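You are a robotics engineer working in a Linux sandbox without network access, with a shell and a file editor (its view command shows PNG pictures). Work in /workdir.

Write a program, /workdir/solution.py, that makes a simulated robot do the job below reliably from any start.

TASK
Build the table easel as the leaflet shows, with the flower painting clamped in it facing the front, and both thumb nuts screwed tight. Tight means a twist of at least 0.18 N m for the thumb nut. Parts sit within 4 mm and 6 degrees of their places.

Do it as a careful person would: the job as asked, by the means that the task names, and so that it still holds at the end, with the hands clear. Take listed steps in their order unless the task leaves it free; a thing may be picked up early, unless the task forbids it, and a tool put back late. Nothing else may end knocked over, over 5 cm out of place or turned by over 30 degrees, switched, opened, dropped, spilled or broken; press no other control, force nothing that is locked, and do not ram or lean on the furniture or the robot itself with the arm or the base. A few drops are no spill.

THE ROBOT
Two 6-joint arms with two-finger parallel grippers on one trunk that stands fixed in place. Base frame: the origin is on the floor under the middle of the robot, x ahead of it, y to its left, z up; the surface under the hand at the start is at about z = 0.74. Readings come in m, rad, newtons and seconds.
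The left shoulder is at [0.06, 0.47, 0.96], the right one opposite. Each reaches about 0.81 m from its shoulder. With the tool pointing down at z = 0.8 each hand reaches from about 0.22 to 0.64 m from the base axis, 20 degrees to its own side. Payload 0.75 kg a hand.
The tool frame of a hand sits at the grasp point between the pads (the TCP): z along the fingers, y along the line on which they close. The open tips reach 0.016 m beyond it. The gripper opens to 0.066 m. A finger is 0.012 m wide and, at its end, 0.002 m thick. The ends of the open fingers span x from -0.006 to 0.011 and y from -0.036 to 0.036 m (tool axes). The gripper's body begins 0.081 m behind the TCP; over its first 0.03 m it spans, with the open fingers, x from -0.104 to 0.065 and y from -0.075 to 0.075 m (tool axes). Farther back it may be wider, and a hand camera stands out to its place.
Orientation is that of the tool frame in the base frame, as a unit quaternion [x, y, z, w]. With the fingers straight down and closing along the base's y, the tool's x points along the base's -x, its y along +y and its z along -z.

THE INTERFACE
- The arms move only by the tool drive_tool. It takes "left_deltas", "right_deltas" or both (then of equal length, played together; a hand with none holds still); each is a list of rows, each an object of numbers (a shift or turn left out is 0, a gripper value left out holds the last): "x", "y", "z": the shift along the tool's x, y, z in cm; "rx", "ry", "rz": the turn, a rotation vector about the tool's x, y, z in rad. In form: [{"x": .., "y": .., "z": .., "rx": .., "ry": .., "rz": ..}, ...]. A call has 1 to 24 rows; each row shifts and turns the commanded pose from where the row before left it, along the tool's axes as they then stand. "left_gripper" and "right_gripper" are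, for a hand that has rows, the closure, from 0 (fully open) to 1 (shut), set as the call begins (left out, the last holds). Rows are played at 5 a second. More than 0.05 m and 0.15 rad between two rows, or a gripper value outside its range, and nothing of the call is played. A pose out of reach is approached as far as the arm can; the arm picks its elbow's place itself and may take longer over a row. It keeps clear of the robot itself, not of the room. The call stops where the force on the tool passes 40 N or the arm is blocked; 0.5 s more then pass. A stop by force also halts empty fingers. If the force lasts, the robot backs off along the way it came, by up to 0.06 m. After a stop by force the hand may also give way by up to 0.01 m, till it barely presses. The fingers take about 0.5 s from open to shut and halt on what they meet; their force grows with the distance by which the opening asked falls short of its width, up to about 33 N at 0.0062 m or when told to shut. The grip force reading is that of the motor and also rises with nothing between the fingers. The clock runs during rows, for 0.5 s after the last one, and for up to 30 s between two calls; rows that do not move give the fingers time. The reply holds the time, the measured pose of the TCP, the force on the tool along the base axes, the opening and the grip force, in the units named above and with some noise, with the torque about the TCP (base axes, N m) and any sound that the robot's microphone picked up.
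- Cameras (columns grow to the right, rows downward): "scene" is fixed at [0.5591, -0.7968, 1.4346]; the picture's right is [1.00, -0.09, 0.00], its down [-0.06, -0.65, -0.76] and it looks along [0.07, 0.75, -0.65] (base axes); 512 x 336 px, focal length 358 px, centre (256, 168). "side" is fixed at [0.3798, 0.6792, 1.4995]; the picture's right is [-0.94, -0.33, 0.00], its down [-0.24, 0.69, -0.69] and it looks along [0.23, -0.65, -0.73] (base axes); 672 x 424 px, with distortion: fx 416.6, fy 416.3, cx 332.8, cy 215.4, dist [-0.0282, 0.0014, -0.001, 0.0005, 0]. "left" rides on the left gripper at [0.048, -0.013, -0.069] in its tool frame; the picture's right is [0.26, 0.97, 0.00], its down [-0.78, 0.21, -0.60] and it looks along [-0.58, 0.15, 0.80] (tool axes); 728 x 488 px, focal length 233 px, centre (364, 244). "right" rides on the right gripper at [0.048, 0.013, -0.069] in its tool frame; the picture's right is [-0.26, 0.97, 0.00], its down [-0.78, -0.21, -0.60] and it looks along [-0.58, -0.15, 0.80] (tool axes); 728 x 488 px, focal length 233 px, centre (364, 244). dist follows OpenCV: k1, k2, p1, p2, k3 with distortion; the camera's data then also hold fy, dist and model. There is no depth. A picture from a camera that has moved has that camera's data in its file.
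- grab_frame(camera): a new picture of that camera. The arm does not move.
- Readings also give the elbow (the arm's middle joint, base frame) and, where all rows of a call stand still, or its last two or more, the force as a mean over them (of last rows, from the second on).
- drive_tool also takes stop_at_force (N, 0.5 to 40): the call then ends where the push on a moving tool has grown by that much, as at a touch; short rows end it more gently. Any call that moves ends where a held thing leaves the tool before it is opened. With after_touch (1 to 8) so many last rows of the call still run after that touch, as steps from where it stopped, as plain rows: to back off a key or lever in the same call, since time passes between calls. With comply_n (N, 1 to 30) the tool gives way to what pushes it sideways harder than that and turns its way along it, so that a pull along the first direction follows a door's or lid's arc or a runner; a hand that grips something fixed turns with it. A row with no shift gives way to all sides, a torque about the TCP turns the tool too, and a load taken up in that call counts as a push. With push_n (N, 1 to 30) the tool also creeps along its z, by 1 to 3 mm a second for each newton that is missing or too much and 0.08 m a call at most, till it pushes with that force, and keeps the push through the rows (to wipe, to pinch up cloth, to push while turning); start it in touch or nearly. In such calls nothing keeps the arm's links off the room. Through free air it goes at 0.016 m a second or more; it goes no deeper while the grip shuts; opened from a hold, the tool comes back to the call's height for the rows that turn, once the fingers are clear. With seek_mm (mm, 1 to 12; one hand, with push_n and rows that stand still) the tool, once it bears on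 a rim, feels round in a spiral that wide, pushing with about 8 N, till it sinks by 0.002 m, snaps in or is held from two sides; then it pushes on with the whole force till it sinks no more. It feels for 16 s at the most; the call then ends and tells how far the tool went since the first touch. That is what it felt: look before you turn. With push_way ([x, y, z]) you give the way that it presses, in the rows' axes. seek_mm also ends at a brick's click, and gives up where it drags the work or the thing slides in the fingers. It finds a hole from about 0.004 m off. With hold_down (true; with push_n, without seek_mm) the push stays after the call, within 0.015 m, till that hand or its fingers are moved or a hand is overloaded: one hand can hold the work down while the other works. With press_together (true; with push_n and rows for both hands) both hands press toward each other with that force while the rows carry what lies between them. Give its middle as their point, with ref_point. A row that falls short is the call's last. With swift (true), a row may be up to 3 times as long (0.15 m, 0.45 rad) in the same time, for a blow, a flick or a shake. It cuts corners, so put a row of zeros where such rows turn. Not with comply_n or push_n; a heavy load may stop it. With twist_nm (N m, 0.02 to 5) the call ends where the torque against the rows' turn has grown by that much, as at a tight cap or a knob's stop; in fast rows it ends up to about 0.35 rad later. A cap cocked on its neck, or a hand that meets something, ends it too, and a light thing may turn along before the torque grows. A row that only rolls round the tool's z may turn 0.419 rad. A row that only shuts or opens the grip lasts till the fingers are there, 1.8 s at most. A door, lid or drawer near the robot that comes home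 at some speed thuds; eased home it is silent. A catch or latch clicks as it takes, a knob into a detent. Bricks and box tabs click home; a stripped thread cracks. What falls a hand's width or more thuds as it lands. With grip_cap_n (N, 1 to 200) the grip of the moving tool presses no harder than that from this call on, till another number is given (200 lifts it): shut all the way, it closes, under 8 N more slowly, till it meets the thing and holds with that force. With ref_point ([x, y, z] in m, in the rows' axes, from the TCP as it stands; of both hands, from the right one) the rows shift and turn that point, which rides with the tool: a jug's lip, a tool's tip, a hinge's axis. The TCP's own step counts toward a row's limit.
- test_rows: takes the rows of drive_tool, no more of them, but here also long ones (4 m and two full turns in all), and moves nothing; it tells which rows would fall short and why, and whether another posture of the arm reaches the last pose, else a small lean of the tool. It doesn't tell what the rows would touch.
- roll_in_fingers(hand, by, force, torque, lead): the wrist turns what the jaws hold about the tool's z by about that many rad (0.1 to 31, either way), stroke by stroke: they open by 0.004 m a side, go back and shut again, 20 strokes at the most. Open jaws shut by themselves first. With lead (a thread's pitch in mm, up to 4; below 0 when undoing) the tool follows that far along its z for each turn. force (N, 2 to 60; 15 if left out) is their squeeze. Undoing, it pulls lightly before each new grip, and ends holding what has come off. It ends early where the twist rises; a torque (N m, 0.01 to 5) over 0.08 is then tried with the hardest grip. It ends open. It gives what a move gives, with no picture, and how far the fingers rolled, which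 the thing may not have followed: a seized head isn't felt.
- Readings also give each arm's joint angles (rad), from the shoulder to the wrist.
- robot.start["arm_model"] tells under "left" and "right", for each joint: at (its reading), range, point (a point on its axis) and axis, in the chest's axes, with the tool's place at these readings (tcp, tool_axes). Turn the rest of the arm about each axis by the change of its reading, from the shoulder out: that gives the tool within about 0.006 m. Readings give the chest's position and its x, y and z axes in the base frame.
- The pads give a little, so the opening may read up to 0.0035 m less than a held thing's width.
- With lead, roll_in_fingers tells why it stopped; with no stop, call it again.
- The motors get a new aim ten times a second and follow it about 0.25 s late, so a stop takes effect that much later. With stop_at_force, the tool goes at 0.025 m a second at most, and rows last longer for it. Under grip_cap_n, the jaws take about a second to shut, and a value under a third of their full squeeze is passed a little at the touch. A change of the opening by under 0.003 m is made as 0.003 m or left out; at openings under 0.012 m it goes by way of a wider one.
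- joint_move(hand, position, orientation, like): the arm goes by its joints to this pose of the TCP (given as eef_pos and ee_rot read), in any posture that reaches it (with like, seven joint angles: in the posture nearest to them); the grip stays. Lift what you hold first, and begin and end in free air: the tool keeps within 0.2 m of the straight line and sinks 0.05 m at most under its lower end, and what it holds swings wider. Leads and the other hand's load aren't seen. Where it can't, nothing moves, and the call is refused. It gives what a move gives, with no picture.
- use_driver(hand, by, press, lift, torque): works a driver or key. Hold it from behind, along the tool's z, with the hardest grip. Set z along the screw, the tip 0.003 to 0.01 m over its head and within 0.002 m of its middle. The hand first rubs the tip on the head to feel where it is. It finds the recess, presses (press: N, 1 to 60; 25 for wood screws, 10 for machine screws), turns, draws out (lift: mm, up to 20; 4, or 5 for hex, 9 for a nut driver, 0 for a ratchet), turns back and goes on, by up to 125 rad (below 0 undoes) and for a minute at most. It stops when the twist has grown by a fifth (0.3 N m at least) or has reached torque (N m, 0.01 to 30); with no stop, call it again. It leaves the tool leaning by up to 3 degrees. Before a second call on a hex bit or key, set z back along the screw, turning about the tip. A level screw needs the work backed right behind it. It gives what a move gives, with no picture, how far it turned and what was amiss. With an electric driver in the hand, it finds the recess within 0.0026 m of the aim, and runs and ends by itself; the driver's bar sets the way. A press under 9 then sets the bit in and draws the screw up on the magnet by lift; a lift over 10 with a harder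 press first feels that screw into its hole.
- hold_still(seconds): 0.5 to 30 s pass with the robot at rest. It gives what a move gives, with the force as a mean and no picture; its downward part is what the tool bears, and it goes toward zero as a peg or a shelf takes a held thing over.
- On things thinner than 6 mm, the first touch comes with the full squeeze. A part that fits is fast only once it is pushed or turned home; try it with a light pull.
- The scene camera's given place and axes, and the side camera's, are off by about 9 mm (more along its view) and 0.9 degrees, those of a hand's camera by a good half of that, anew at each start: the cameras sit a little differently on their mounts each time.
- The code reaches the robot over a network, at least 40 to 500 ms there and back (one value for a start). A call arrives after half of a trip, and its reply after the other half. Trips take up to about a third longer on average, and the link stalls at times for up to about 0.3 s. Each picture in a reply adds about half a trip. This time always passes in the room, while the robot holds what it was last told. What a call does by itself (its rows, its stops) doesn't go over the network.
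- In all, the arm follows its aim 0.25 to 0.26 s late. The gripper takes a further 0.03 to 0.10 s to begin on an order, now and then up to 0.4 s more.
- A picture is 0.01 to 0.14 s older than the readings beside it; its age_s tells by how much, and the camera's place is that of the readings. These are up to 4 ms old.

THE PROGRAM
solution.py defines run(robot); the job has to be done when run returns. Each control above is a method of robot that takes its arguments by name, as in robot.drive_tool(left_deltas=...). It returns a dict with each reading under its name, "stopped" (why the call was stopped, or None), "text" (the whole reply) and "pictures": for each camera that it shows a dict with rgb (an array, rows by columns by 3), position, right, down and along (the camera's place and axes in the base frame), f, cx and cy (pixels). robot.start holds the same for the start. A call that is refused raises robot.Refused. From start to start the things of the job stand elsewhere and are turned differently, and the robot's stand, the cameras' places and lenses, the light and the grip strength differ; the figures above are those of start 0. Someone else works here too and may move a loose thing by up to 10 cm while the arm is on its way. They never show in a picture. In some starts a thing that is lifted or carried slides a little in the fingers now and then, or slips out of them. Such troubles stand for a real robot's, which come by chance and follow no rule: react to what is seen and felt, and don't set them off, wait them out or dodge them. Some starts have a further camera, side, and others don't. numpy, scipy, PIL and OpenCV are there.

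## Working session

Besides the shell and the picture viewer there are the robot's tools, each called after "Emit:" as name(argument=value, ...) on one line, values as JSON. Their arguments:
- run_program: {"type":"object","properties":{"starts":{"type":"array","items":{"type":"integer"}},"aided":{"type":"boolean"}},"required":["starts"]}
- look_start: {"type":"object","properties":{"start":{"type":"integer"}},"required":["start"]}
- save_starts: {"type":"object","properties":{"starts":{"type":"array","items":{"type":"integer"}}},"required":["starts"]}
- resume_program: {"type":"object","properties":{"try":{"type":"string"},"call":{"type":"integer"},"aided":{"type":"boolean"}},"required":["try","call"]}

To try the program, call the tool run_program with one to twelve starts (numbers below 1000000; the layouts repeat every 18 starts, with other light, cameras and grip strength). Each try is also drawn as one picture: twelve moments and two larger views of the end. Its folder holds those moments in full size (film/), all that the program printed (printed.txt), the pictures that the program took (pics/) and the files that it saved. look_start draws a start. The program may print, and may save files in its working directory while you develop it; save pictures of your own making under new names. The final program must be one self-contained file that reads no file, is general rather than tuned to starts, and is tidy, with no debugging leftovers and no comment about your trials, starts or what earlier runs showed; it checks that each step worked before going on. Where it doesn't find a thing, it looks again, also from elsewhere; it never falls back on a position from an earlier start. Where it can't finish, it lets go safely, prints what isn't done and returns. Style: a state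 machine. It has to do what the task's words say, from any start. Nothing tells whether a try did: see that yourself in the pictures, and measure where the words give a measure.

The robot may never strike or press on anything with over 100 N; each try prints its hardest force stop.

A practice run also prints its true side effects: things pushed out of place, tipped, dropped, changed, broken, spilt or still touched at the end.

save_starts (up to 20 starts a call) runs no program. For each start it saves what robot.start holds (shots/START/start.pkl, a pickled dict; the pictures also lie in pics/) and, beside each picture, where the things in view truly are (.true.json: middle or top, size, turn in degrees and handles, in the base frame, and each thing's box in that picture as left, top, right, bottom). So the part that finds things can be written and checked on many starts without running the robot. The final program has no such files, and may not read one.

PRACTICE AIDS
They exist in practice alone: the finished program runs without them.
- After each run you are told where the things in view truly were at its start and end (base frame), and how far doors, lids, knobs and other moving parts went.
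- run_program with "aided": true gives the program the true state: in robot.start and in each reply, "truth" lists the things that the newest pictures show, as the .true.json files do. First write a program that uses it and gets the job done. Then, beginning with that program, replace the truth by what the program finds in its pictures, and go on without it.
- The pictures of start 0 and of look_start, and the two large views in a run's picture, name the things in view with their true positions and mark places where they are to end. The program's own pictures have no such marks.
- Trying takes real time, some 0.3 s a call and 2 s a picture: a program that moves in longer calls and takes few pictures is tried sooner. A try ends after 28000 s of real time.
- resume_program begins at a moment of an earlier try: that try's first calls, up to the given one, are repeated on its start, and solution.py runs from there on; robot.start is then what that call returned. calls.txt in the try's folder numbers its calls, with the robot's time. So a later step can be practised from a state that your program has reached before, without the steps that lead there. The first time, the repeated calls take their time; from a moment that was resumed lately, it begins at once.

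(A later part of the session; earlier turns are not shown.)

```bash
cd /workdir && cat src/k_place.py
```

```text
# ---------------------------------------------------------------- states: from the table to the easel

class Placing(Hands):
    """States that work on self.part with self.arm; each names the state that follows."""

    def way_in(self, part, side):
        """The part's poses from home to where it hovers, clear of everything."""
        length = part.out if part.lodged else part.fit.way + HOVER + 10 * MM
        return [self.world.place(part, side, out) for out in np.linspace(part.fit.seat, length, int(length / 0.02) + 2)]

    def mouths(self, part):
        """Where the part first meets the easel."""
        points = [(0, 0, 0)] if self.side else [(0, y * MM, 0) for y in (-SPAN, SPAN)]
        return apply(self.world.place(part, self.side, part.fit.mouth), points)

    def blindness(self, part):
        """A cost for ways on which the hand's own camera misses the mouths; chance varies the choice after trouble."""
        def cost(arm, tools):
            cameras = tools[:, :, -1] @ arm.mount
            local = (self.mouths(part) - cameras[..., None, :3, 3]) @ cameras[..., :3, :3]
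            pixels, depth = arm.lens.project(local)
            unseen = 1 - np.mean(arm.lens.inside(pixels, 20) & (depth > 0), axis=-1)
            return 1.5 * unseen + 0.7 * self.troubles * self.dice.random((len(tools), 1))
        return cost

    def direct_plan(self, part):
        for leans in ((0,), part.leans):
            cost, best = plan(self.arms, part, self.way_in(part, self.side), leans, self.blindness(part))
            if cost < 5 or len(part.leans) == 1:
                break
        return cost, best

    def stopovers(self, part):
        """Places to put the part down, and about what it costs to bring it home from each."""
        places = resting_places(self.world, part, np.random.default_rng(self.troubles))
        places = np.vstack([places, [part.origin]]) if part is self.arm.held else places
        return places, linking_costs(places, self.arms, part, self.way_in(part, self.side), False)

    def stopover_plan(self, part):
        """A plan to move the part to a place from which one grasp brings it home."""
        places, onward = self.stopovers(part)
        hither = linking_costs(places, self.arms, part, line(part.T, Z * LIFT, LIFT), True, part.leans)
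        best = np.inf, None
        for k in np.argsort(onward + hither)[:6]:
            if onward[k] + hither[k] < best[0] - 1:
                cost, option = plan(self.arms, part, line(places[k], Z * LIFT, LIFT), part.leans)
                best = min(best, (cost + onward[k], option), key=lambda b: b[0])
        return best

    def spot(self):
        """Look at the part from nearby before going for it."""
        part, radius = self.part, self.part.radius()
        self.park(self.arm.other)
        views = self.look_down(self.arm, part.middle(), 0.5 * radius, 0.12 + radius, 2, but=[part])
        part.last, before = part.middle(), part.T
        part.sure = search(part, views, self.world, around(part.last, 0.03), part.T, 0.5)
        log('spot', part.name, part.worth, part.sure and (part.middle() - part.last) / MM, part.sure and np.arccos(np.clip(part.T[:3, 2] @ before[:3, 2], -1, 1)) / DEG)  # dev
        snap('spot', views, self.world, 2, at=part.last, half=100 if radius < 0.05 else 200)  # dev
        self.views = views
        return 'choose'

    def take(self):
        arm, part = self.arm, self.part
        part.sure = False
        self.park(arm.other)
        self.reach(arm, part, self.grasp, 2)
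        self.shut(arm, part, self.grasp, grip_cap_n=10 if self.grasp.lean else NO_CAP)
        if part.lodged:
            home = self.world.place(part, self.side, part.out)
            self.twist = max(part.alike, key=lambda twist: np.trace(inv(home @ twist) @ part.T))
            part.lodged, self.engaged, self.second = False, True, False
            return 'insert'
        part.origin = part.T
        arm.slide(shifted(arm.T, Z * LIFT), 4 * MM)
        if self.grasp.lean:
            arm.set_jaws(0, grip_cap_n=NO_CAP)
            part.T = part.T @ self.grasp.T @ inv(self.grasp.seated)
            arm.hold(None)
            arm.hold(part)
        if len(part.alike) <= 2:
            self.find_in_fingers(arm, [arm.view()])
        return 'set_down' if self.stopover else 'carry'

    def set_down(self):
        """Put the held part where a new grasp can bring it home."""
        arm, part = self.arm, self.part
        held = Grasp(inv(arm.grip), arm.opening)
        places, onward = self.stopovers(part)
        for k in np.argsort(costs_at(places, arm, part, held) + np.minimum(onward, 20))[:40]:
            tools, costs = ways_to(arm, part, line(places[k], Z * LIFT, 10 * MM), [held.T])
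            twist = roomiest(arm, part, held, tools[0], costs[0], False)[1]
            if twist is not None:
                break
        else:
            raise Trouble(f'there is no place to put the {part.name} down')
        log('set down', part.name, mm(places[k]), onward[k])  # dev
        self.park(arm.other)
        arm.travel(arm.chain.solve(tools[0, twist, -1])[0])
        goal = tools[0, twist, 0]
        arm.slide(shifted(goal, Z * 4 * MM), 5 * MM)
        arm.settle(shifted(goal, Z * 4 * MM), (2, 1.5))
        arm.slide(shifted(goal, -Z * 1.5 * MM), 2 * MM, False)
        self.let_go(arm, part)
        return 'choose'

    def carry(self):
        arm, part, world = self.arm, self.part, self.world
        self.park(arm.other)
        view, before = arm.other.view(), world.base.T
        match = refit(world.base, [view], world, (4, 4, 2, 0.5, 0.5, 2), True) if shown(view, world.base, world) > 0.5 else 1
        log('glance', match, (world.base.T - before)[:3, 3] / MM)  # dev
        moved, world.base.T = norm((world.base.T - before)[:2, 3]) > 10 * MM, before
        if match < 0.4 or moved:
            self.note_easel(arm.other)
            self.park(arm.other)
        held = Grasp(inv(arm.grip), arm.opening)
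        tools, costs = ways_to(arm, part, self.way_in(part, self.side), [held.T])
        cost, k = roomiest(arm, part, held, tools[0], (costs + self.blindness(part)(arm, tools))[0], False)
        if k is None:
            raise Trouble(f'the {part.name} cannot be brought home as it lies in the fingers')
        self.twist = part.alike[k]
        log('carry', cost, k, arm.chain.solve(tools[0, k, -1])[0] / DEG)  # dev
        arm.travel(arm.chain.solve(tools[0, k, -1])[0])
        arm.claim = list(arm.chain.solve(tools[0, k, ::2])[0])
        mouth = min(self.mouths(part), key=lambda p: norm(p - arm.other.chain.shoulder))
        self.second = self.second_eye(arm, mouth, world.place(part, self.side)[:3, 2])
        arm.claim = []
        return 'align'

    def note_easel(self, arm):
        """Find the easel anew. If it has jumped, someone else has moved it, and its home has gone along."""
        step = self.find_easel(arm)
        if norm(self.world.base.T[:3, 3] - apply(inv(step), self.world.base.T[:3, 3])) > 20 * MM:
            self.world.home = step @ self.world.home

    def tool_for(self, out):
        return self.world.place(self.part, self.side, out) @ self.twist @ inv(self.arm.grip)

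    def offset(self):
        """How far the held part is from home, in the axes of its place."""
        home = self.world.place(self.part, self.side) @ self.twist
        out = (self.part.T[:3, 3] - home[:3, 3]) @ home[:3, 2]
        there = self.world.place(self.part, self.side, out)
        d = gap(inv(there) @ self.part.T @ inv(self.twist), np.eye(4))
        d[2] = out
        return d

    def both_views(self):
        return [self.arm.view()] + ([self.arm.other.view()] if self.second else [])

    def see(self, doubt=1.0):
        views = self.both_views()
        shares = self.watch(self.arm, views, doubt)
        log('see', self.offset() / UNITS, ' '.join('%s%d/%d' % (b.name[:2], 100 * s, n) for b, (s, n) in shares.items() if n), round(self.arm.opening / MM, 1))  # dev
        snap('see', views, self.world, 3, at=self.part.T[:3, 3] if self.side else self.mouths(self.part).mean(0), half=110 if self.side else 240)  # dev
        return self.offset()

    def advance(self, step, free=False):
        """One short step along the way in. The joints stay loaded, which keeps the next step true."""
        arm, before = self.arm, self.offset()[2]
        arm.follow([arm.chain.solve(self.tool_for(before - step))[0]], False, ease=False)
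        if not arm.halt and (free or (before - self.offset()[2]) / step > 0.7):
            arm.lead.learn(*arm.lesson)
        log('  in', round((before - step) / MM, 1), self.offset() / UNITS, self.arm.force)  # dev
        return self.offset()

    def align(self):
        hover = self.part.fit.way + HOVER
        self.see(2.0)
        for _ in range(3):
            self.arm.settle(self.tool_for(hover), (1.5, 1.5, 2, 1, 1, 1.5), self.world.place(self.part, self.side, hover))
            if norm((self.offset() - self.see(1.5))[:3]) < 0.7 * MM:
                break
        return 'enter'

    def enter(self):
        """Run up to the mouth in short steps, and push on only if the run ends on the line."""
        fit, d, self.engaged = self.part.fit, self.offset(), True
        for run in range(12):
            for _ in range(30):
                if d[2] > fit.mouth + 1.7 * MM:
                    d = self.advance(np.clip((d[2] - fit.mouth) / 3, 2 * MM, 6 * MM), True)
            if norm(d[:2]) < fit.gate:
                push = 2 * MM
                for _ in range(int(fit.push / MM)):
                    before, d = d[2], self.advance(push)
                    push = min(push + 2 * MM * (before - d[2] < push / 2), fit.push)
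                    if d[2] < fit.mouth - fit.depth - 0.5 * MM:
                        break
                if self.see()[2] < fit.mouth - fit.depth + 0.5 * MM:
                    return 'insert'
            self.arm.slide(self.tool_for(fit.mouth + HOVER + 2 * MM), free=False)
            d = self.see() if run % 3 == 2 else self.offset()
        raise Trouble(f'the {self.part.name} does not enter')

    def insert(self):
        fit, left = self.part.fit, self.offset()[2] - self.part.fit.seat
        push, stalls, seen = 3 * MM, 0, left
        if self.part in self.world.pins:
            self.arm.set_jaws(0, grip_cap_n=6)  # a pin that is held hard binds in its hole
        for _ in range(150):
            before, left = left, self.advance(min(push, left + 3 * MM))[2] - fit.seat
            stalls = stalls + 1 if before - left < 0.4 * MM and (push >= fit.push or left < 2 * MM) else 0
            push = min(push + 2 * MM, fit.push if before - left < push / 2 else min(fit.push, 6 * MM))
            if seen - left > 13 * fit.depth or seen > 6 * MM > left or stalls == 2 and left > 2 * MM:
                seen = left = self.see()[2] - fit.seat
            if left < -1 * MM or stalls > 2:
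                break
        self.arm.follow([self.arm.q], False)
        if left > fit.near + 0.5 * MM:
            raise Trouble(f'the {self.part.name} sticks {left / MM:.0f} mm short of its place')
        return 'release'

    def withdraw(self):
        """Draw the held part back out along its way in."""
        clear = self.part.fit.way + HOVER
        for _ in range(40):
            if self.offset()[2] > clear:
                self.engaged = False
                return
            self.advance(-6 * MM)
        raise Trouble(f'the {self.part.name} does not come back out')

    def release(self):
        self.let_go(self.arm, self.part)
        return 'check'

    def check(self):
        """See whether the part has come home, has lodged on its way, or is gone."""
        part, world, self.engaged = self.part, self.world, False
        part.built, part.side, part.twist, part.out = True, self.side, self.twist, part.fit.seat
        world.rebuild()

        def home():
            limits = [3, 3, part.fit.near / MM, 4, 4, 4]
            return match > 0.45 and np.all(np.abs(error - [0, 0, part.fit.seat / MM, 0, 0, 0]) < limits)

        views = self.both_views()
        match, error = self.locate(part, views)
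        snap('check', views, world, 3, at=part.middle(), half=110 if self.side else 240)  # dev
        if not home():
            world.rebuild()
            views, results = self.face(part), []
            for part.out in np.arange(part.fit.seat, part.fit.mouth + 1 * MM, 5 * MM):
                world.rebuild()
                results.append((*self.locate(part, views), part.T))
                if results[-1][0] > 0.7:
                    break
            match, error, part.T = max(results, key=lambda r: r[0])
            part.out = part.fit.seat
            snap('recheck', views, world, 2)  # dev
        if home():
            self.steps.pop(0)
            self.troubles, self.lost = 0, 0
        elif match > 0.45:
            part.built, part.lodged, part.sure, part.out = False, True, True, max(error[2] * MM, part.fit.seat + 1 * MM)
        else:
            part.lose()
        self.park(self.arm.other)
        self.park(self.arm)
        if not home():
            raise Trouble(f'the {part.name} is not in its place')
        return 'choose'

    def face(self, part):
        """Views of a built part from the front left and the front right."""
        views, front = [], -self.world.base.T[:3, 0]
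        for arm in sorted(self.arms, key=lambda arm: arm is not self.arm):
            self.park(arm.other)
            aside = self.world.base.T[:3, 1] * np.sign(arm.chain.shoulder[1])
            toward = front + 0.6 * aside + Z * (0.1 if part in self.world.pins else 0.6)
            spot = part.middle() + 0.008 * front
            views.append(self.look(arm, spot, 0.14 + part.radius(), toward, 0.4, but=[part], floor=TABLE_Z + 0.06))
        if not any(views):
            raise Trouble(f'no camera gets a view of the {part.name}')
        return [view for view in views if view]
```

```bash
cd /workdir && cat src/j_hands.py src/e_arm.py
```

```text
# ---------------------------------------------------------------- taking and placing

class Hands(Eyes):
    """Grasps parts and brings them home, with the other hand's camera as a second eye."""

    def reach(self, arm, part, grasp, doubt):
        """Bring the open hand round a part, looking on the way."""
        out = way_out(arm, part.T @ grasp.T, gape(grasp))[0]
        arm.set_jaws(gape(grasp))
        arm.travel(arm.chain.solve(shifted(part.T @ grasp.T, out))[0])
        for share, sigma in ((0.5, (3, 3, 1.2, 1, 1, doubt)), (0.0, (1.5, 1.5, 0.8, 0.7, 0.7, 1))):
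            before = part.middle()  # dev
            view = arm.view()
            match = confirm(part, view, self.world, sigma)
            log('reach', part.name, round(match, 2), (part.middle() - before) / MM, gap(shifted(part.T @ grasp.T, out * (1 if share else 0.5)), arm.T) / UNITS)  # dev
            snap('reach', [view], self.world, 2, at=part.T @ grasp.T @ [*PADS, 1], half=150)  # dev
            if match < 0.4:
                raise Trouble(f'the {part.name} is no longer where it was')
            goal = shifted(part.T @ grasp.T, out * share)
            arm.slide(goal, 6 * MM)
            arm.settle(goal, (1.5, 1.5) if share else (1.2, 0.8, 1.0, 1.5, 1.5, 1.5))
        log('at grasp', gap(goal, arm.T) / UNITS)  # dev

    def shut(self, arm, part, grasp, **options):
        arm.set_jaws(0, 6, **options)
        log('shut', arm.opening / MM, self.robot.last[arm.side + '_grip_force'])  # dev
        if not -5 * MM < arm.opening - grasp.width < (4 + abs(grasp.lean) / 2) * MM:
            raise Trouble(f'the fingers shut to {arm.opening / MM:.0f} mm on the {part.name}')
        arm.hold(part)

    def in_fingers(self, arm, doubt=1.0):
        """The slack of a held part: the fingers centre it between them, but it may slide and swing there."""
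        pads, part = arm.T @ pose(PADS), arm.held
        spot = apply(inv(part.T), pads[:3, 3])
        if len(part.alike) > 2:
            across, middle = unit(part.T[:3, :3].T @ pads[:3, 1] * [1, 1, 0]), np.zeros(3)
        else:
            across, middle = self.grasp.seated[:3, 1], apply(self.grasp.seated, PADS)
        centred = pose(spot + across * ((middle - spot) @ across), part.T[:3, :3].T @ pads[:3, :3])
        centred[:3, :3] = rot(np.cross(centred[:3, 1], across)) @ centred[:3, :3]
        return Slack([part], (doubt, 0.3, doubt, 1.2, 2 * doubt, 1.0), pads, pads @ inv(centred))

    def find_in_fingers(self, arm, views):
        """Fit the held part where it was, and where a wide search puts it; keep the clearly better of the two."""
        part, known, results = arm.held, self.world.known(), []
        for doubt in (1, 4):
            if doubt > 1:
                hunt(views, self.in_fingers(arm, doubt), known)
            share, points = fit(views, [part], [self.in_fingers(arm, 1)] + jitter(views, 1), known)[part]
            results.append((share - 0.12 * (doubt > 1), part.T))
            if share > 0.75:
                break
        before = arm.grip  # dev
        share, part.T = max(results, key=lambda r: r[0])
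        arm.hold(part)
        log('hold', [round(float(r[0]), 2) for r in results], points, mm(pose(-PADS) @ arm.grip @ inv(before) @ pose(PADS)))  # dev
        return share

    def let_go(self, arm, part, extra=8 * MM):
        arm.hold(None)
        arm.set_jaws(min(arm.opening + extra, FULL_OPENING), grip_cap_n=NO_CAP)
        out = way_out(arm, arm.T, arm.opening, [part])[0]
        arm.slide(shifted(arm.T, Z * 30 * MM if out is None else out), 5 * MM)

    def watch(self, arm, views, doubt=1.0, unsure=None):
        """Fit the easel and the held part in pictures, this hand's first. Gives the share of each one's edges found."""
        part, world = arm.held, self.world
        slacks = world.easel_slacks(doubt, unsure) + [Slack([v], (2, 0.4)) for v in views[1:]]
        slacks += [self.in_fingers(arm, doubt)] if part else []
        shares = fit(views, world.easel() + [part] * bool(part), slacks, world.known(), (7, 5, 3, 2, 2))
        if part and shares[part][0] < 0.6 and doubt > 1:
            self.find_in_fingers(arm, views)
        arm.hold(part)
        return shares

    def locate(self, part, views):
        """Fit a built part with little trust in its place. Gives how well it matches, and its error in mm and degrees."""
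        share, points = self.watch(views[0].arm, views, 1.0, part)[part]
        error = gap(inv(self.world.place(part, part.side, part.out)) @ part.T @ inv(part.twist), np.eye(4))
        error[2] += part.out
        match = share * min(1, 0.3 + filled(part, views, self.world))
        log('locate', part.name, part.side, match, points, error / UNITS)  # dev
        return match, error / UNITS * [1, 1, 1, 1, 1, len(part.alike) <= 2]

    def second_eye(self, arm, point, axis):
        """Take the other hand's camera to see a point from across this hand's line of sight."""
        other = arm.other
        sight = unit((arm.T @ arm.mount)[:3, 3] - point)
        home = unit((other.chain.shoulder - point) * [1, 1, 0])
        across = unit(np.cross(axis, sight))
        across *= np.sign(across @ home)
        toward = unit(across + 0.7 * home + 0.5 * axis + 0.25 * Z)
        points = point + 4 * MM * np.array([[0, 0, 0], across, -across, axis, 3 * axis])
        return any(self.look(other, points, distance, toward, spread, but=[arm.held], floor=TABLE_Z + 0.07)
                   for distance, spread in ((0.13, 0.6), (0.18, 0.7), (0.26, 0.8)))


# ---------------------------------------------------------------- the arms

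class Trouble(Exception):
    """A step did not work; the text says what was seen."""


def finger_shape(side):
    tip = [(x, y, 15.95) for x in (-1.23, 8.54) for y in (-0.08, 1.8)]
    wedge = tip + [(-17.8, 4.5, -30), (-17.8, 14, -30), (17.7, 3.6, -30), (17.7, 21.9, -30)]
    root = [(x, y, z) for z, xs, ys in ((-22, (-15, 17), (2.5, 21)), (-36, (-21, 31), (3, 27)),
                                        (-58, (-27, 37), (3, 29)), (-76, (-20, 28), (0, 28))) for x in xs for y in ys]
    return Shape([Solid(np.array(wedge) * [1, side, 1], BLACK), Solid(np.array(root) * [1, side, 1], BLACK, False)])


def balls(*groups):
    """Rows of (x, y, z, radius) in metres from groups of (xs, ys, zs, radius) in mm."""
    return np.array([(x, y, z, r) for xs, ys, zs, r in groups for x in xs for y in ys for z in zs]) * MM


FINGERS = {side: finger_shape(side) for side in (-1, 1)}
HOUSING = Shape([Solid([(a, b, c) for a in x for b in y for c in z], BLACK, False) for x, y, z in (
    ((-20, 27), (-75, 75), (-100, -76)), ((-36, 25), (-30, 30), (-230, -100)), ((-106, -20), (-22, 22), (-130, -88)),
    ((27, 65), (-26, 26), (-88, -70)))])
FINGER_BALLS = balls(((-0.5, 3.7, 8), (1.2,), (14.6,), 1.4), ((-2, 3.5, 8.5), (2.8,), (9,), 2.3),
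                     ((-3.5, 3, 8.5), (4.7,), (1,), 3.4), ((-6, 2, 9), (7,), (-8,), 4.8),
                     ((-8, 1, 10), (9.5,), (-19,), 6.4), ((-11, 2, 15), (13,), (-31,), 9),
                     ((-13, 5, 23), (15,), (-46,), 12), ((-13, 5, 22), (15,), (-64,), 13))
HOUSING_BALLS = balls(((-7, 14), (-62, -37, -12, 12, 37, 62), (-88,), 15), ((-8,), (-15, 15), (-117,), 28),
                      ((-86, -60), (-6, 6), (-109,), 24), ((36, 54), (-15, 15), (-79,), 13),
                      ((0,), (0,), (-160, -200), 42))
FURNITURE = [Body('the robot', Shape([box((-300, 205), (-650, 650), (0, 840))]), np.eye(4))]
JERK = np.array([0.07, 0.09, 0.11, 0.13, 0.12, 0.14]) * DEG
SUBSETS = [np.flatnonzero([n >> j & 1 for j in range(6)]) for n in range(1, 64)]
FULL_OPENING, NO_CAP = 66 * MM, 200
WAIST_STIFFNESS = 60  # N m per rad


class Lead:
    """How far the aim must lead the joints so that they move, learnt on the way by a Kalman filter.

    The state is the skew between the commanded and the read frame, the sag under weight, the play, and a local rest.
    """

    SKEW, SAG, PLAY, LOCAL = slice(0, 6), slice(6, 12), slice(12, 18), slice(18, 24)

    def __init__(self, chain, q):
        self.chain = chain
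        play = np.array([0.26, 0.64, 0.38, 0.14, 0.13, 0.28])
        self.x = np.r_[np.zeros(6), 0, 1.3, 1.2, 5, 3, 0, play, np.zeros(6)] * DEG
        self.doubt = np.diag(np.r_[np.zeros(6), 0, 0.3, 0.5, 1.5, 2, 0, 0.04 + 0.1 * play, np.zeros(6)] * DEG) ** 2
        self.restart(q)
        self.learn(q, np.zeros(6), -self.joints(q, 0), np.full(6, True), 0.6 * self.x[self.PLAY])

    def restart(self, q):
        """The aim has been set anew to about where the tool is."""
        self.centre, self.x[self.SKEW] = pose(self.chain.tool(q)[:3, 3]), 0
        self.doubt[self.SKEW] = self.doubt[:, self.SKEW] = 0
        self.doubt[self.SKEW, self.SKEW] = np.diag(np.repeat([7, 1], 3) * UNITS) ** 2

    def levers(self, q):
        elbow, wrist, _ = self.chain.joints(q)
        middles = (wrist + self.chain.tool(q)[:3, 3]) / 2, (elbow + wrist) / 2, (self.chain.shoulder + elbow) / 2
        masses = [1, 1, 1, 1, 1, 1], [0, 0.7, 0.7, 0, 0, 0], [0, 0.8, 0, 0, 0, 0]
        return sum(self.chain.jacobian(q, middle)[2] * mass for middle, mass in zip(middles, masses))

    def joints(self, q, way):
        return self.levers(q) * self.x[self.SAG] + way * self.x[self.PLAY] + self.x[self.LOCAL]

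    def aim(self, q, way):
        return nudged(self.centre, self.x[self.SKEW]) @ inv(self.centre) @ self.chain.tool(q + self.joints(q, way))

    def age(self, travel):
        keep = np.ones(24)
        keep[self.LOCAL] = np.exp(-travel / 0.6)
        noise = np.r_[np.repeat([0.1, 0.01], 3) * UNITS, np.zeros(12),
                      np.sqrt(0.04 ** 2 + 0.15 ** 2 * (1 - keep[self.LOCAL] ** 2)) * DEG]
        self.x, self.doubt = self.x * keep, self.doubt * np.outer(keep, keep) + np.diag(noise ** 2)

    def learn(self, q, way, short, which, noise=JERK):
        """Some joints, on their way, stopped short of q."""
        H = np.c_[np.linalg.inv(self.chain.jacobian(q, self.centre[:3, 3])), np.diag(self.levers(q)), np.diag(way),
                  np.eye(6)][which]
        gain = self.doubt @ H.T @ np.linalg.inv(H @ self.doubt @ H.T + np.diag(1.3 * noise[which]) ** 2)
        self.x, self.doubt = self.x + gain @ short[which], self.doubt - gain @ H @ self.doubt


class Arm:
    """One arm in true joint angles q: the readings plus the offsets that calibration finds."""

    def __init__(self, side, robot, world):
        start = robot.start
        self.side, self.robot, self.world, self.other = side, robot, world, None
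        self.chain = Chain(start['arm_model'][side], np.array(start['chest position']))
        self.offset, self.gain = np.zeros(6), np.ones(3)
        self.given_mount = self.mount = inv(self.read_pose(start)) @ camera_pose(start['pictures'][side])
        self.lens = View(start['pictures'][side], np.eye(4), self.gain)
        self.held = self.grip = self.span = None
        out, sight = (unit([1, -k * np.sign(self.chain.shoulder[1]), 0]) for k in (0.25, 1.6))
        parked = pose(self.chain.shoulder + 0.33 * out + 0.08 * Z, np.column_stack([-sight, np.cross(sight, -Z), -Z]))
        self.rest = self.chain.solve(parked)[0]  # hand down and high, with its camera toward the easel
        self.claim = []  # joint angles that this arm is about to pass through
        self.read(start)
        self.aim, self.asked = self.read_pose(start), self.opening
        self.lead = Lead(self.chain, self.reading)

    def read_pose(self, reply):
        return pose(reply[self.side + '_eef_pos'], Rotation.from_quat(reply[self.side + '_ee_rot']).as_matrix())

    def read(self, reply):
        self.reading = self.chain.solve(self.read_pose(reply))[0]
        self.time, self.opening = reply['time_s'], reply[self.side + '_opening']
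        self.force, self.torque = (np.array(reply[self.side + k]) for k in ('_wrist_force', '_wrist_torque'))
        if self.held:
            self.held.T = self.T @ self.grip

    @property
    def q(self):
        return self.reading + self.offset

    @property
    def T(self):
        return self.chain.tool(self.q)

    def hold(self, body):
        self.span = self.span if body is self.held else self.opening
        self.held, self.grip = body, body and inv(self.T) @ body.T

    def gripper(self, T):
        fingers = [Body('finger', FINGERS[s], T @ pose(s * Y * self.opening / 2)) for s in (-1, 1)]
        return fingers + [Body('housing', HOUSING, T)]

    def view(self):
        view = View(self.robot.grab_frame(camera=self.side)['pictures'][self.side], self.T @ self.mount, self.gain)
        view.riders, view.others = self.gripper(inv(self.mount))[:2], self.other.gripper(self.other.T)
        view.reading, view.arm = self.reading, self
        return view

    # ---- moving

    def send(self, aims, **options):
        """Play poses as rows. Says whether all were played."""
        rows = []
        for T in aims:
            step = inv(self.aim) @ T
            shift, spin = step[:3, 3], rotvec(step[:3, :3])
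            count = int(max(norm(shift) / 0.048, norm(spin) / 0.145)) + 1
            for k in range(count):
                row = np.r_[100 * shift @ rot(spin * k / count), spin] / count
                rows.append(dict(zip(('x', 'y', 'z', 'rx', 'ry', 'rz'), map(float, row))))
            self.aim = T
        options[self.side + '_gripper'] = float(np.clip(1 - self.asked / FULL_OPENING, 0, 1))
        for k in range(0, len(rows), 24):
            reply = self.robot.drive_tool(**{self.side + '_deltas': rows[k:k + 24]}, **options)
            self.read(reply)
            self.other.read(reply)
            self.halt = reply['stopped'] or next((key for key in reply if 'out of reach' in key), None)
            if self.halt:
                self.aim = self.read_pose(reply)
                self.lead.restart(self.reading)
            if self.held and self.opening < 0.6 * self.span:
                raise Trouble(f'the {self.held.name} has left the fingers')
            if self.halt:
                return False
        return True

    def follow(self, path, free=True, ease=True, wait=0, **options):
        """After some rows' wait, go through joint angles, a row each, and end with the aim eased back into the play."""
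        path = np.vstack([self.q, path]) - self.offset
        steps = np.diff(path, axis=0)
        ways = np.where(np.abs(steps) > 1e-5, np.sign(steps), 0)
        self.lead.age(np.abs(steps).sum(0).max())
        aims = [self.lead.aim(q, way) for q, way in zip(path[1:], ways)]
        aims += aims[-1:] * min(len(aims), 2) + [self.lead.aim(path[-1], ways[-1] / 2)] * ease
        if not self.send([self.aim] * wait + aims, **options):
            return False
        short, last = path[-1] - self.reading, steps[-2:].sum(0)
        steady = (ways[-1] != 0) & ((last * ways[-1] > 0.3 * DEG) | (len(steps) == 1))
        stuck = (short * ways[-1] > 0.7 * np.abs(last)) * ways[-1] * 0.1 * DEG
        self.lesson = path[-1], ways[-1], np.clip(short + stuck, -1.5 * DEG, 1.5 * DEG), steady
        if free:
            self.lead.learn(*self.lesson)
        return True

    def straight(self, A, B, step=10 * MM, pivot=None):
        """Joint angles along the straight way from pose A to pose B, or None where some are out of reach."""
        frame = pose(A[:3, 3] if pivot is None else pivot)
        d = gap(B @ inv(A) @ frame, frame)
        count = int(max(norm(d[:3]) / step, norm(d[3:]) * 0.15 / step)) + 1
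        path, margin = self.chain.solve(np.array([nudged(frame, d * k / count) @ inv(frame) @ A
                                                  for k in range(count + 1)]))
        fair = margin[1:].min() > min(margin[0], 0) - 0.06 and np.abs(np.diff(path, axis=0)).max() < 1.0
        return path[1:] if fair else None

    def slide(self, goal, step=10 * MM, free=True, pivot=None, **options):
        path = self.straight(self.T, goal, step, pivot)
        if path is None:
            raise Trouble(f'the {self.side} arm cannot reach along a straight way')
        return self.follow(path, free, **options)

    def settle(self, goal, within=(1.0, 1.0), frame=None, tries=6, free=True):
        """Bring the tool to goal, judged at a frame that rides on it, moving only the joints that help."""
        frame = goal if frame is None else frame
        weigh = np.kron(np.eye(2), frame[:3, :3].T) / (np.repeat(within, 6 // len(within)) * UNITS)[:, None]
        for left in range(tries, -1, -1):
            now = self.T @ inv(goal) @ frame
            error = weigh @ gap(frame, now)
            if norm(error) < 1 or not left:
                return norm(error) < 1
            J, best = weigh @ self.chain.jacobian(self.q, now[:3, 3]), (np.inf, None)
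            for joints in SUBSETS:
                A, step = J[:, joints], np.zeros(6)
                step[joints] = np.linalg.solve(A.T @ A + np.eye(len(joints)) * 30, A.T @ error)
                cost = norm(error - J @ step) ** 2 + 0.5 * np.sum((A * JERK[joints]) ** 2)
                if cost < best[0] and np.abs(step[joints]).min() > 0.03 * DEG:
                    best = cost, step
            if best[1] is None or not self.follow([self.q + best[1]], free):
                return False

    def bearing(self, q, force):
        """Joint angles q with the lead that the waist, much the softest joint, needs to bear its share of a force."""
        torque = self.chain.jacobian(q, self.chain.tool(q)[:3, 3])[:3, 0] @ force
        return q + np.eye(6)[0] * torque / WAIST_STIFFNESS

    def set_jaws(self, opening, rows=3, **options):
        self.asked = opening
        return self.send([self.aim] * rows, **options)

    # ---- keeping clear

    def bulk(self, Q, opening=None, load=True):
        """Balls that fill the hand, the forearm and the load at joint angles Q: centres, radii."""
        half = (self.opening if opening is None else opening) / 2
        parts = [HOUSING_BALLS] + [(FINGER_BALLS + [0, half, 0, 0]) * [1, s, 1, 1] for s in (-1, 1)]
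        if self.held and load:
            points = apply(self.grip, self.held.shape.hull)
            parts.append(np.c_[points, np.full(len(points), 1 * MM)])
        parts, T = np.vstack(parts), self.chain.tool(Q)
        elbow, wrist, _ = self.chain.joints(Q)
        forearm = wrist[:, None] + np.linspace(0.15, 1, 7)[:, None] * (elbow - wrist)[:, None]
        hand = parts[:, :3] @ T[:, :3, :3].transpose(0, 2, 1) + T[:, None, :3, 3]
        return np.concatenate([hand, forearm], axis=1), np.r_[parts[:, 3], np.full(7, 38 * MM)]

    def clearance(self, Q, opening=None, ignore=(), load=True, other=True, enough=30 * MM):
        """For each row of joint angles the least distance to anything known, up to enough."""
        centres, radii = self.bulk(np.atleast_2d(Q), opening, load)
        radii = np.broadcast_to(radii, centres.shape[:2])
        least = np.minimum(centres[..., 2] - radii - TABLE_Z, enough)
        for body in self.world.known() + FURNITURE:
            if body is not self.held and body not in ignore:
                local = apply(inv(body.T), centres)
                near = np.maximum(body.shape.low - local, local - body.shape.high).max(-1) - radii < least
                least[near] = np.minimum(least[near], body.shape.distance(local[near]) - radii[near])
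        if other:
            theirs, sizes = self.other.bulk(np.array([self.other.q, *self.other.claim]), load=False)
            theirs, sizes = np.vstack(theirs[:, sizes > 4 * MM]), np.tile(sizes[sizes > 4 * MM], len(theirs))
            near = np.maximum(theirs.min(0) - centres, centres - theirs.max(0)).max(-1) < 0.13
            apart = (cdist(centres[near], theirs) - sizes).min(1) - radii[near]
            least[near] = np.minimum(least[near], apart - 10 * MM)
        return least.min(1)

    def between(self, a, b, step):
        """Joint angles from a to b (b included), so close that nothing on the hand moves over step at a time."""
        count = int(norm((b - a) * [0.6, 0.6, 0.45, 0.25, 0.28, 0.14]) / step) + 1
        return a + np.linspace(0, 1, count + 1)[1:, None] * (b - a)

    def detour(self, q, target, attempt, dice):
        """Joint angles to try from q: at first up and back with the hand's bearing kept, later freer and freer."""
        if attempt > 12 and dice.random() < 0.5:
            high = np.r_[target[0], -0.3, 1.4, target[3:]] + dice.normal(size=6) * [0.3, 0.2, 0.2, 0.6, 0.4, 0.6]
            return np.clip(q + (high - q) * dice.random(6) ** 0.5 * (dice.random(6) < 0.6), self.chain.low, self.chain.high)
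        T = self.chain.tool(q)
        inward = unit((self.chain.shoulder - T[:3, 3]) * [1, 1, 0])
        weights = dice.random(3) ** 2 if attempt > 3 else np.array([1, 0.3 * (attempt // 2), 0.3])
        shift = (0.04 + 0.14 * dice.random()) * unit(weights @ [Z, -T[:3, 2], inward])
        new, margin = self.chain.solve(nudged(T, np.r_[shift, dice.normal(size=3) * min(0.004 * attempt, 0.4)]))
        return new if margin > 0 else q

    def route(self, goal, room=18 * MM, attempts=160):
        """Corners of a way in joint angles that keeps room from everything but near its ends, or None."""
        start, dice = self.q, np.random.default_rng(attempts)
        ends = np.array([start, goal])
        tight, places = np.minimum(self.clearance(ends) - 1 * MM, room), self.chain.tool(ends)

        def fair(Q):
            away = cdist(self.chain.tool(Q)[:, :3, 3], places[:, :3, 3])
            return self.clearance(Q, enough=room) >= np.minimum((tight + 0.15 * away).min(1), room) - 1e-6

        def free(a, b):
            return fair(self.between(a, b, 12 * MM)).all()

        if free(start, goal):
            return [goal]
        trees = [[[start]], [[goal]]]
        for attempt in range(attempts):
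            mine, theirs = trees[attempt % 2], trees[1 - attempt % 2]
            way = mine[0 if attempt < 12 else int(len(mine) * dice.random() ** 0.7)]
            Q = self.between(way[-1], self.detour(way[-1], theirs[0][0], attempt, dice), 12 * MM)
            Q = Q[np.cumprod(fair(Q)) > 0]
            if len(Q) > 2:
                mine.append(way + [Q[-1]])
                for rest in sorted(theirs, key=lambda w: norm(w[-1] - Q[-1]))[:3]:
                    if free(Q[-1], rest[-1]):
                        corners = (mine[-1] + rest[::-1])[::1 if attempt % 2 == 0 else -1]
                        for k in range(len(corners) - 2, 0, -1):
                            if free(corners[k - 1], corners[k + 1]):
                                del corners[k]
                        return corners[1:]
        return None

    def travel(self, goal, corners=None):
        """Go to joint angles by a free way, easing in and out at its corners."""
        corners = corners or self.route(goal) or self.route(goal, 12 * MM, 500) or self.route(goal, 7 * MM, 1000)
        if corners is None:
            raise Trouble(f'the {self.side} arm finds no free way')
        path = []
        for a, b in zip([self.q] + corners, corners):
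            count = len(self.between(a, b, (22 if self.held else 32) * MM)) + 2
            speed = np.minimum(np.minimum(np.arange(count) + 1, count - np.arange(count)), 3)
            path.extend(a + (np.cumsum(speed) / speed.sum())[:, None] * (b - a))
        if not self.follow(path):
            raise Trouble(f'the {self.side} arm was stopped on its way: {self.halt}')
```

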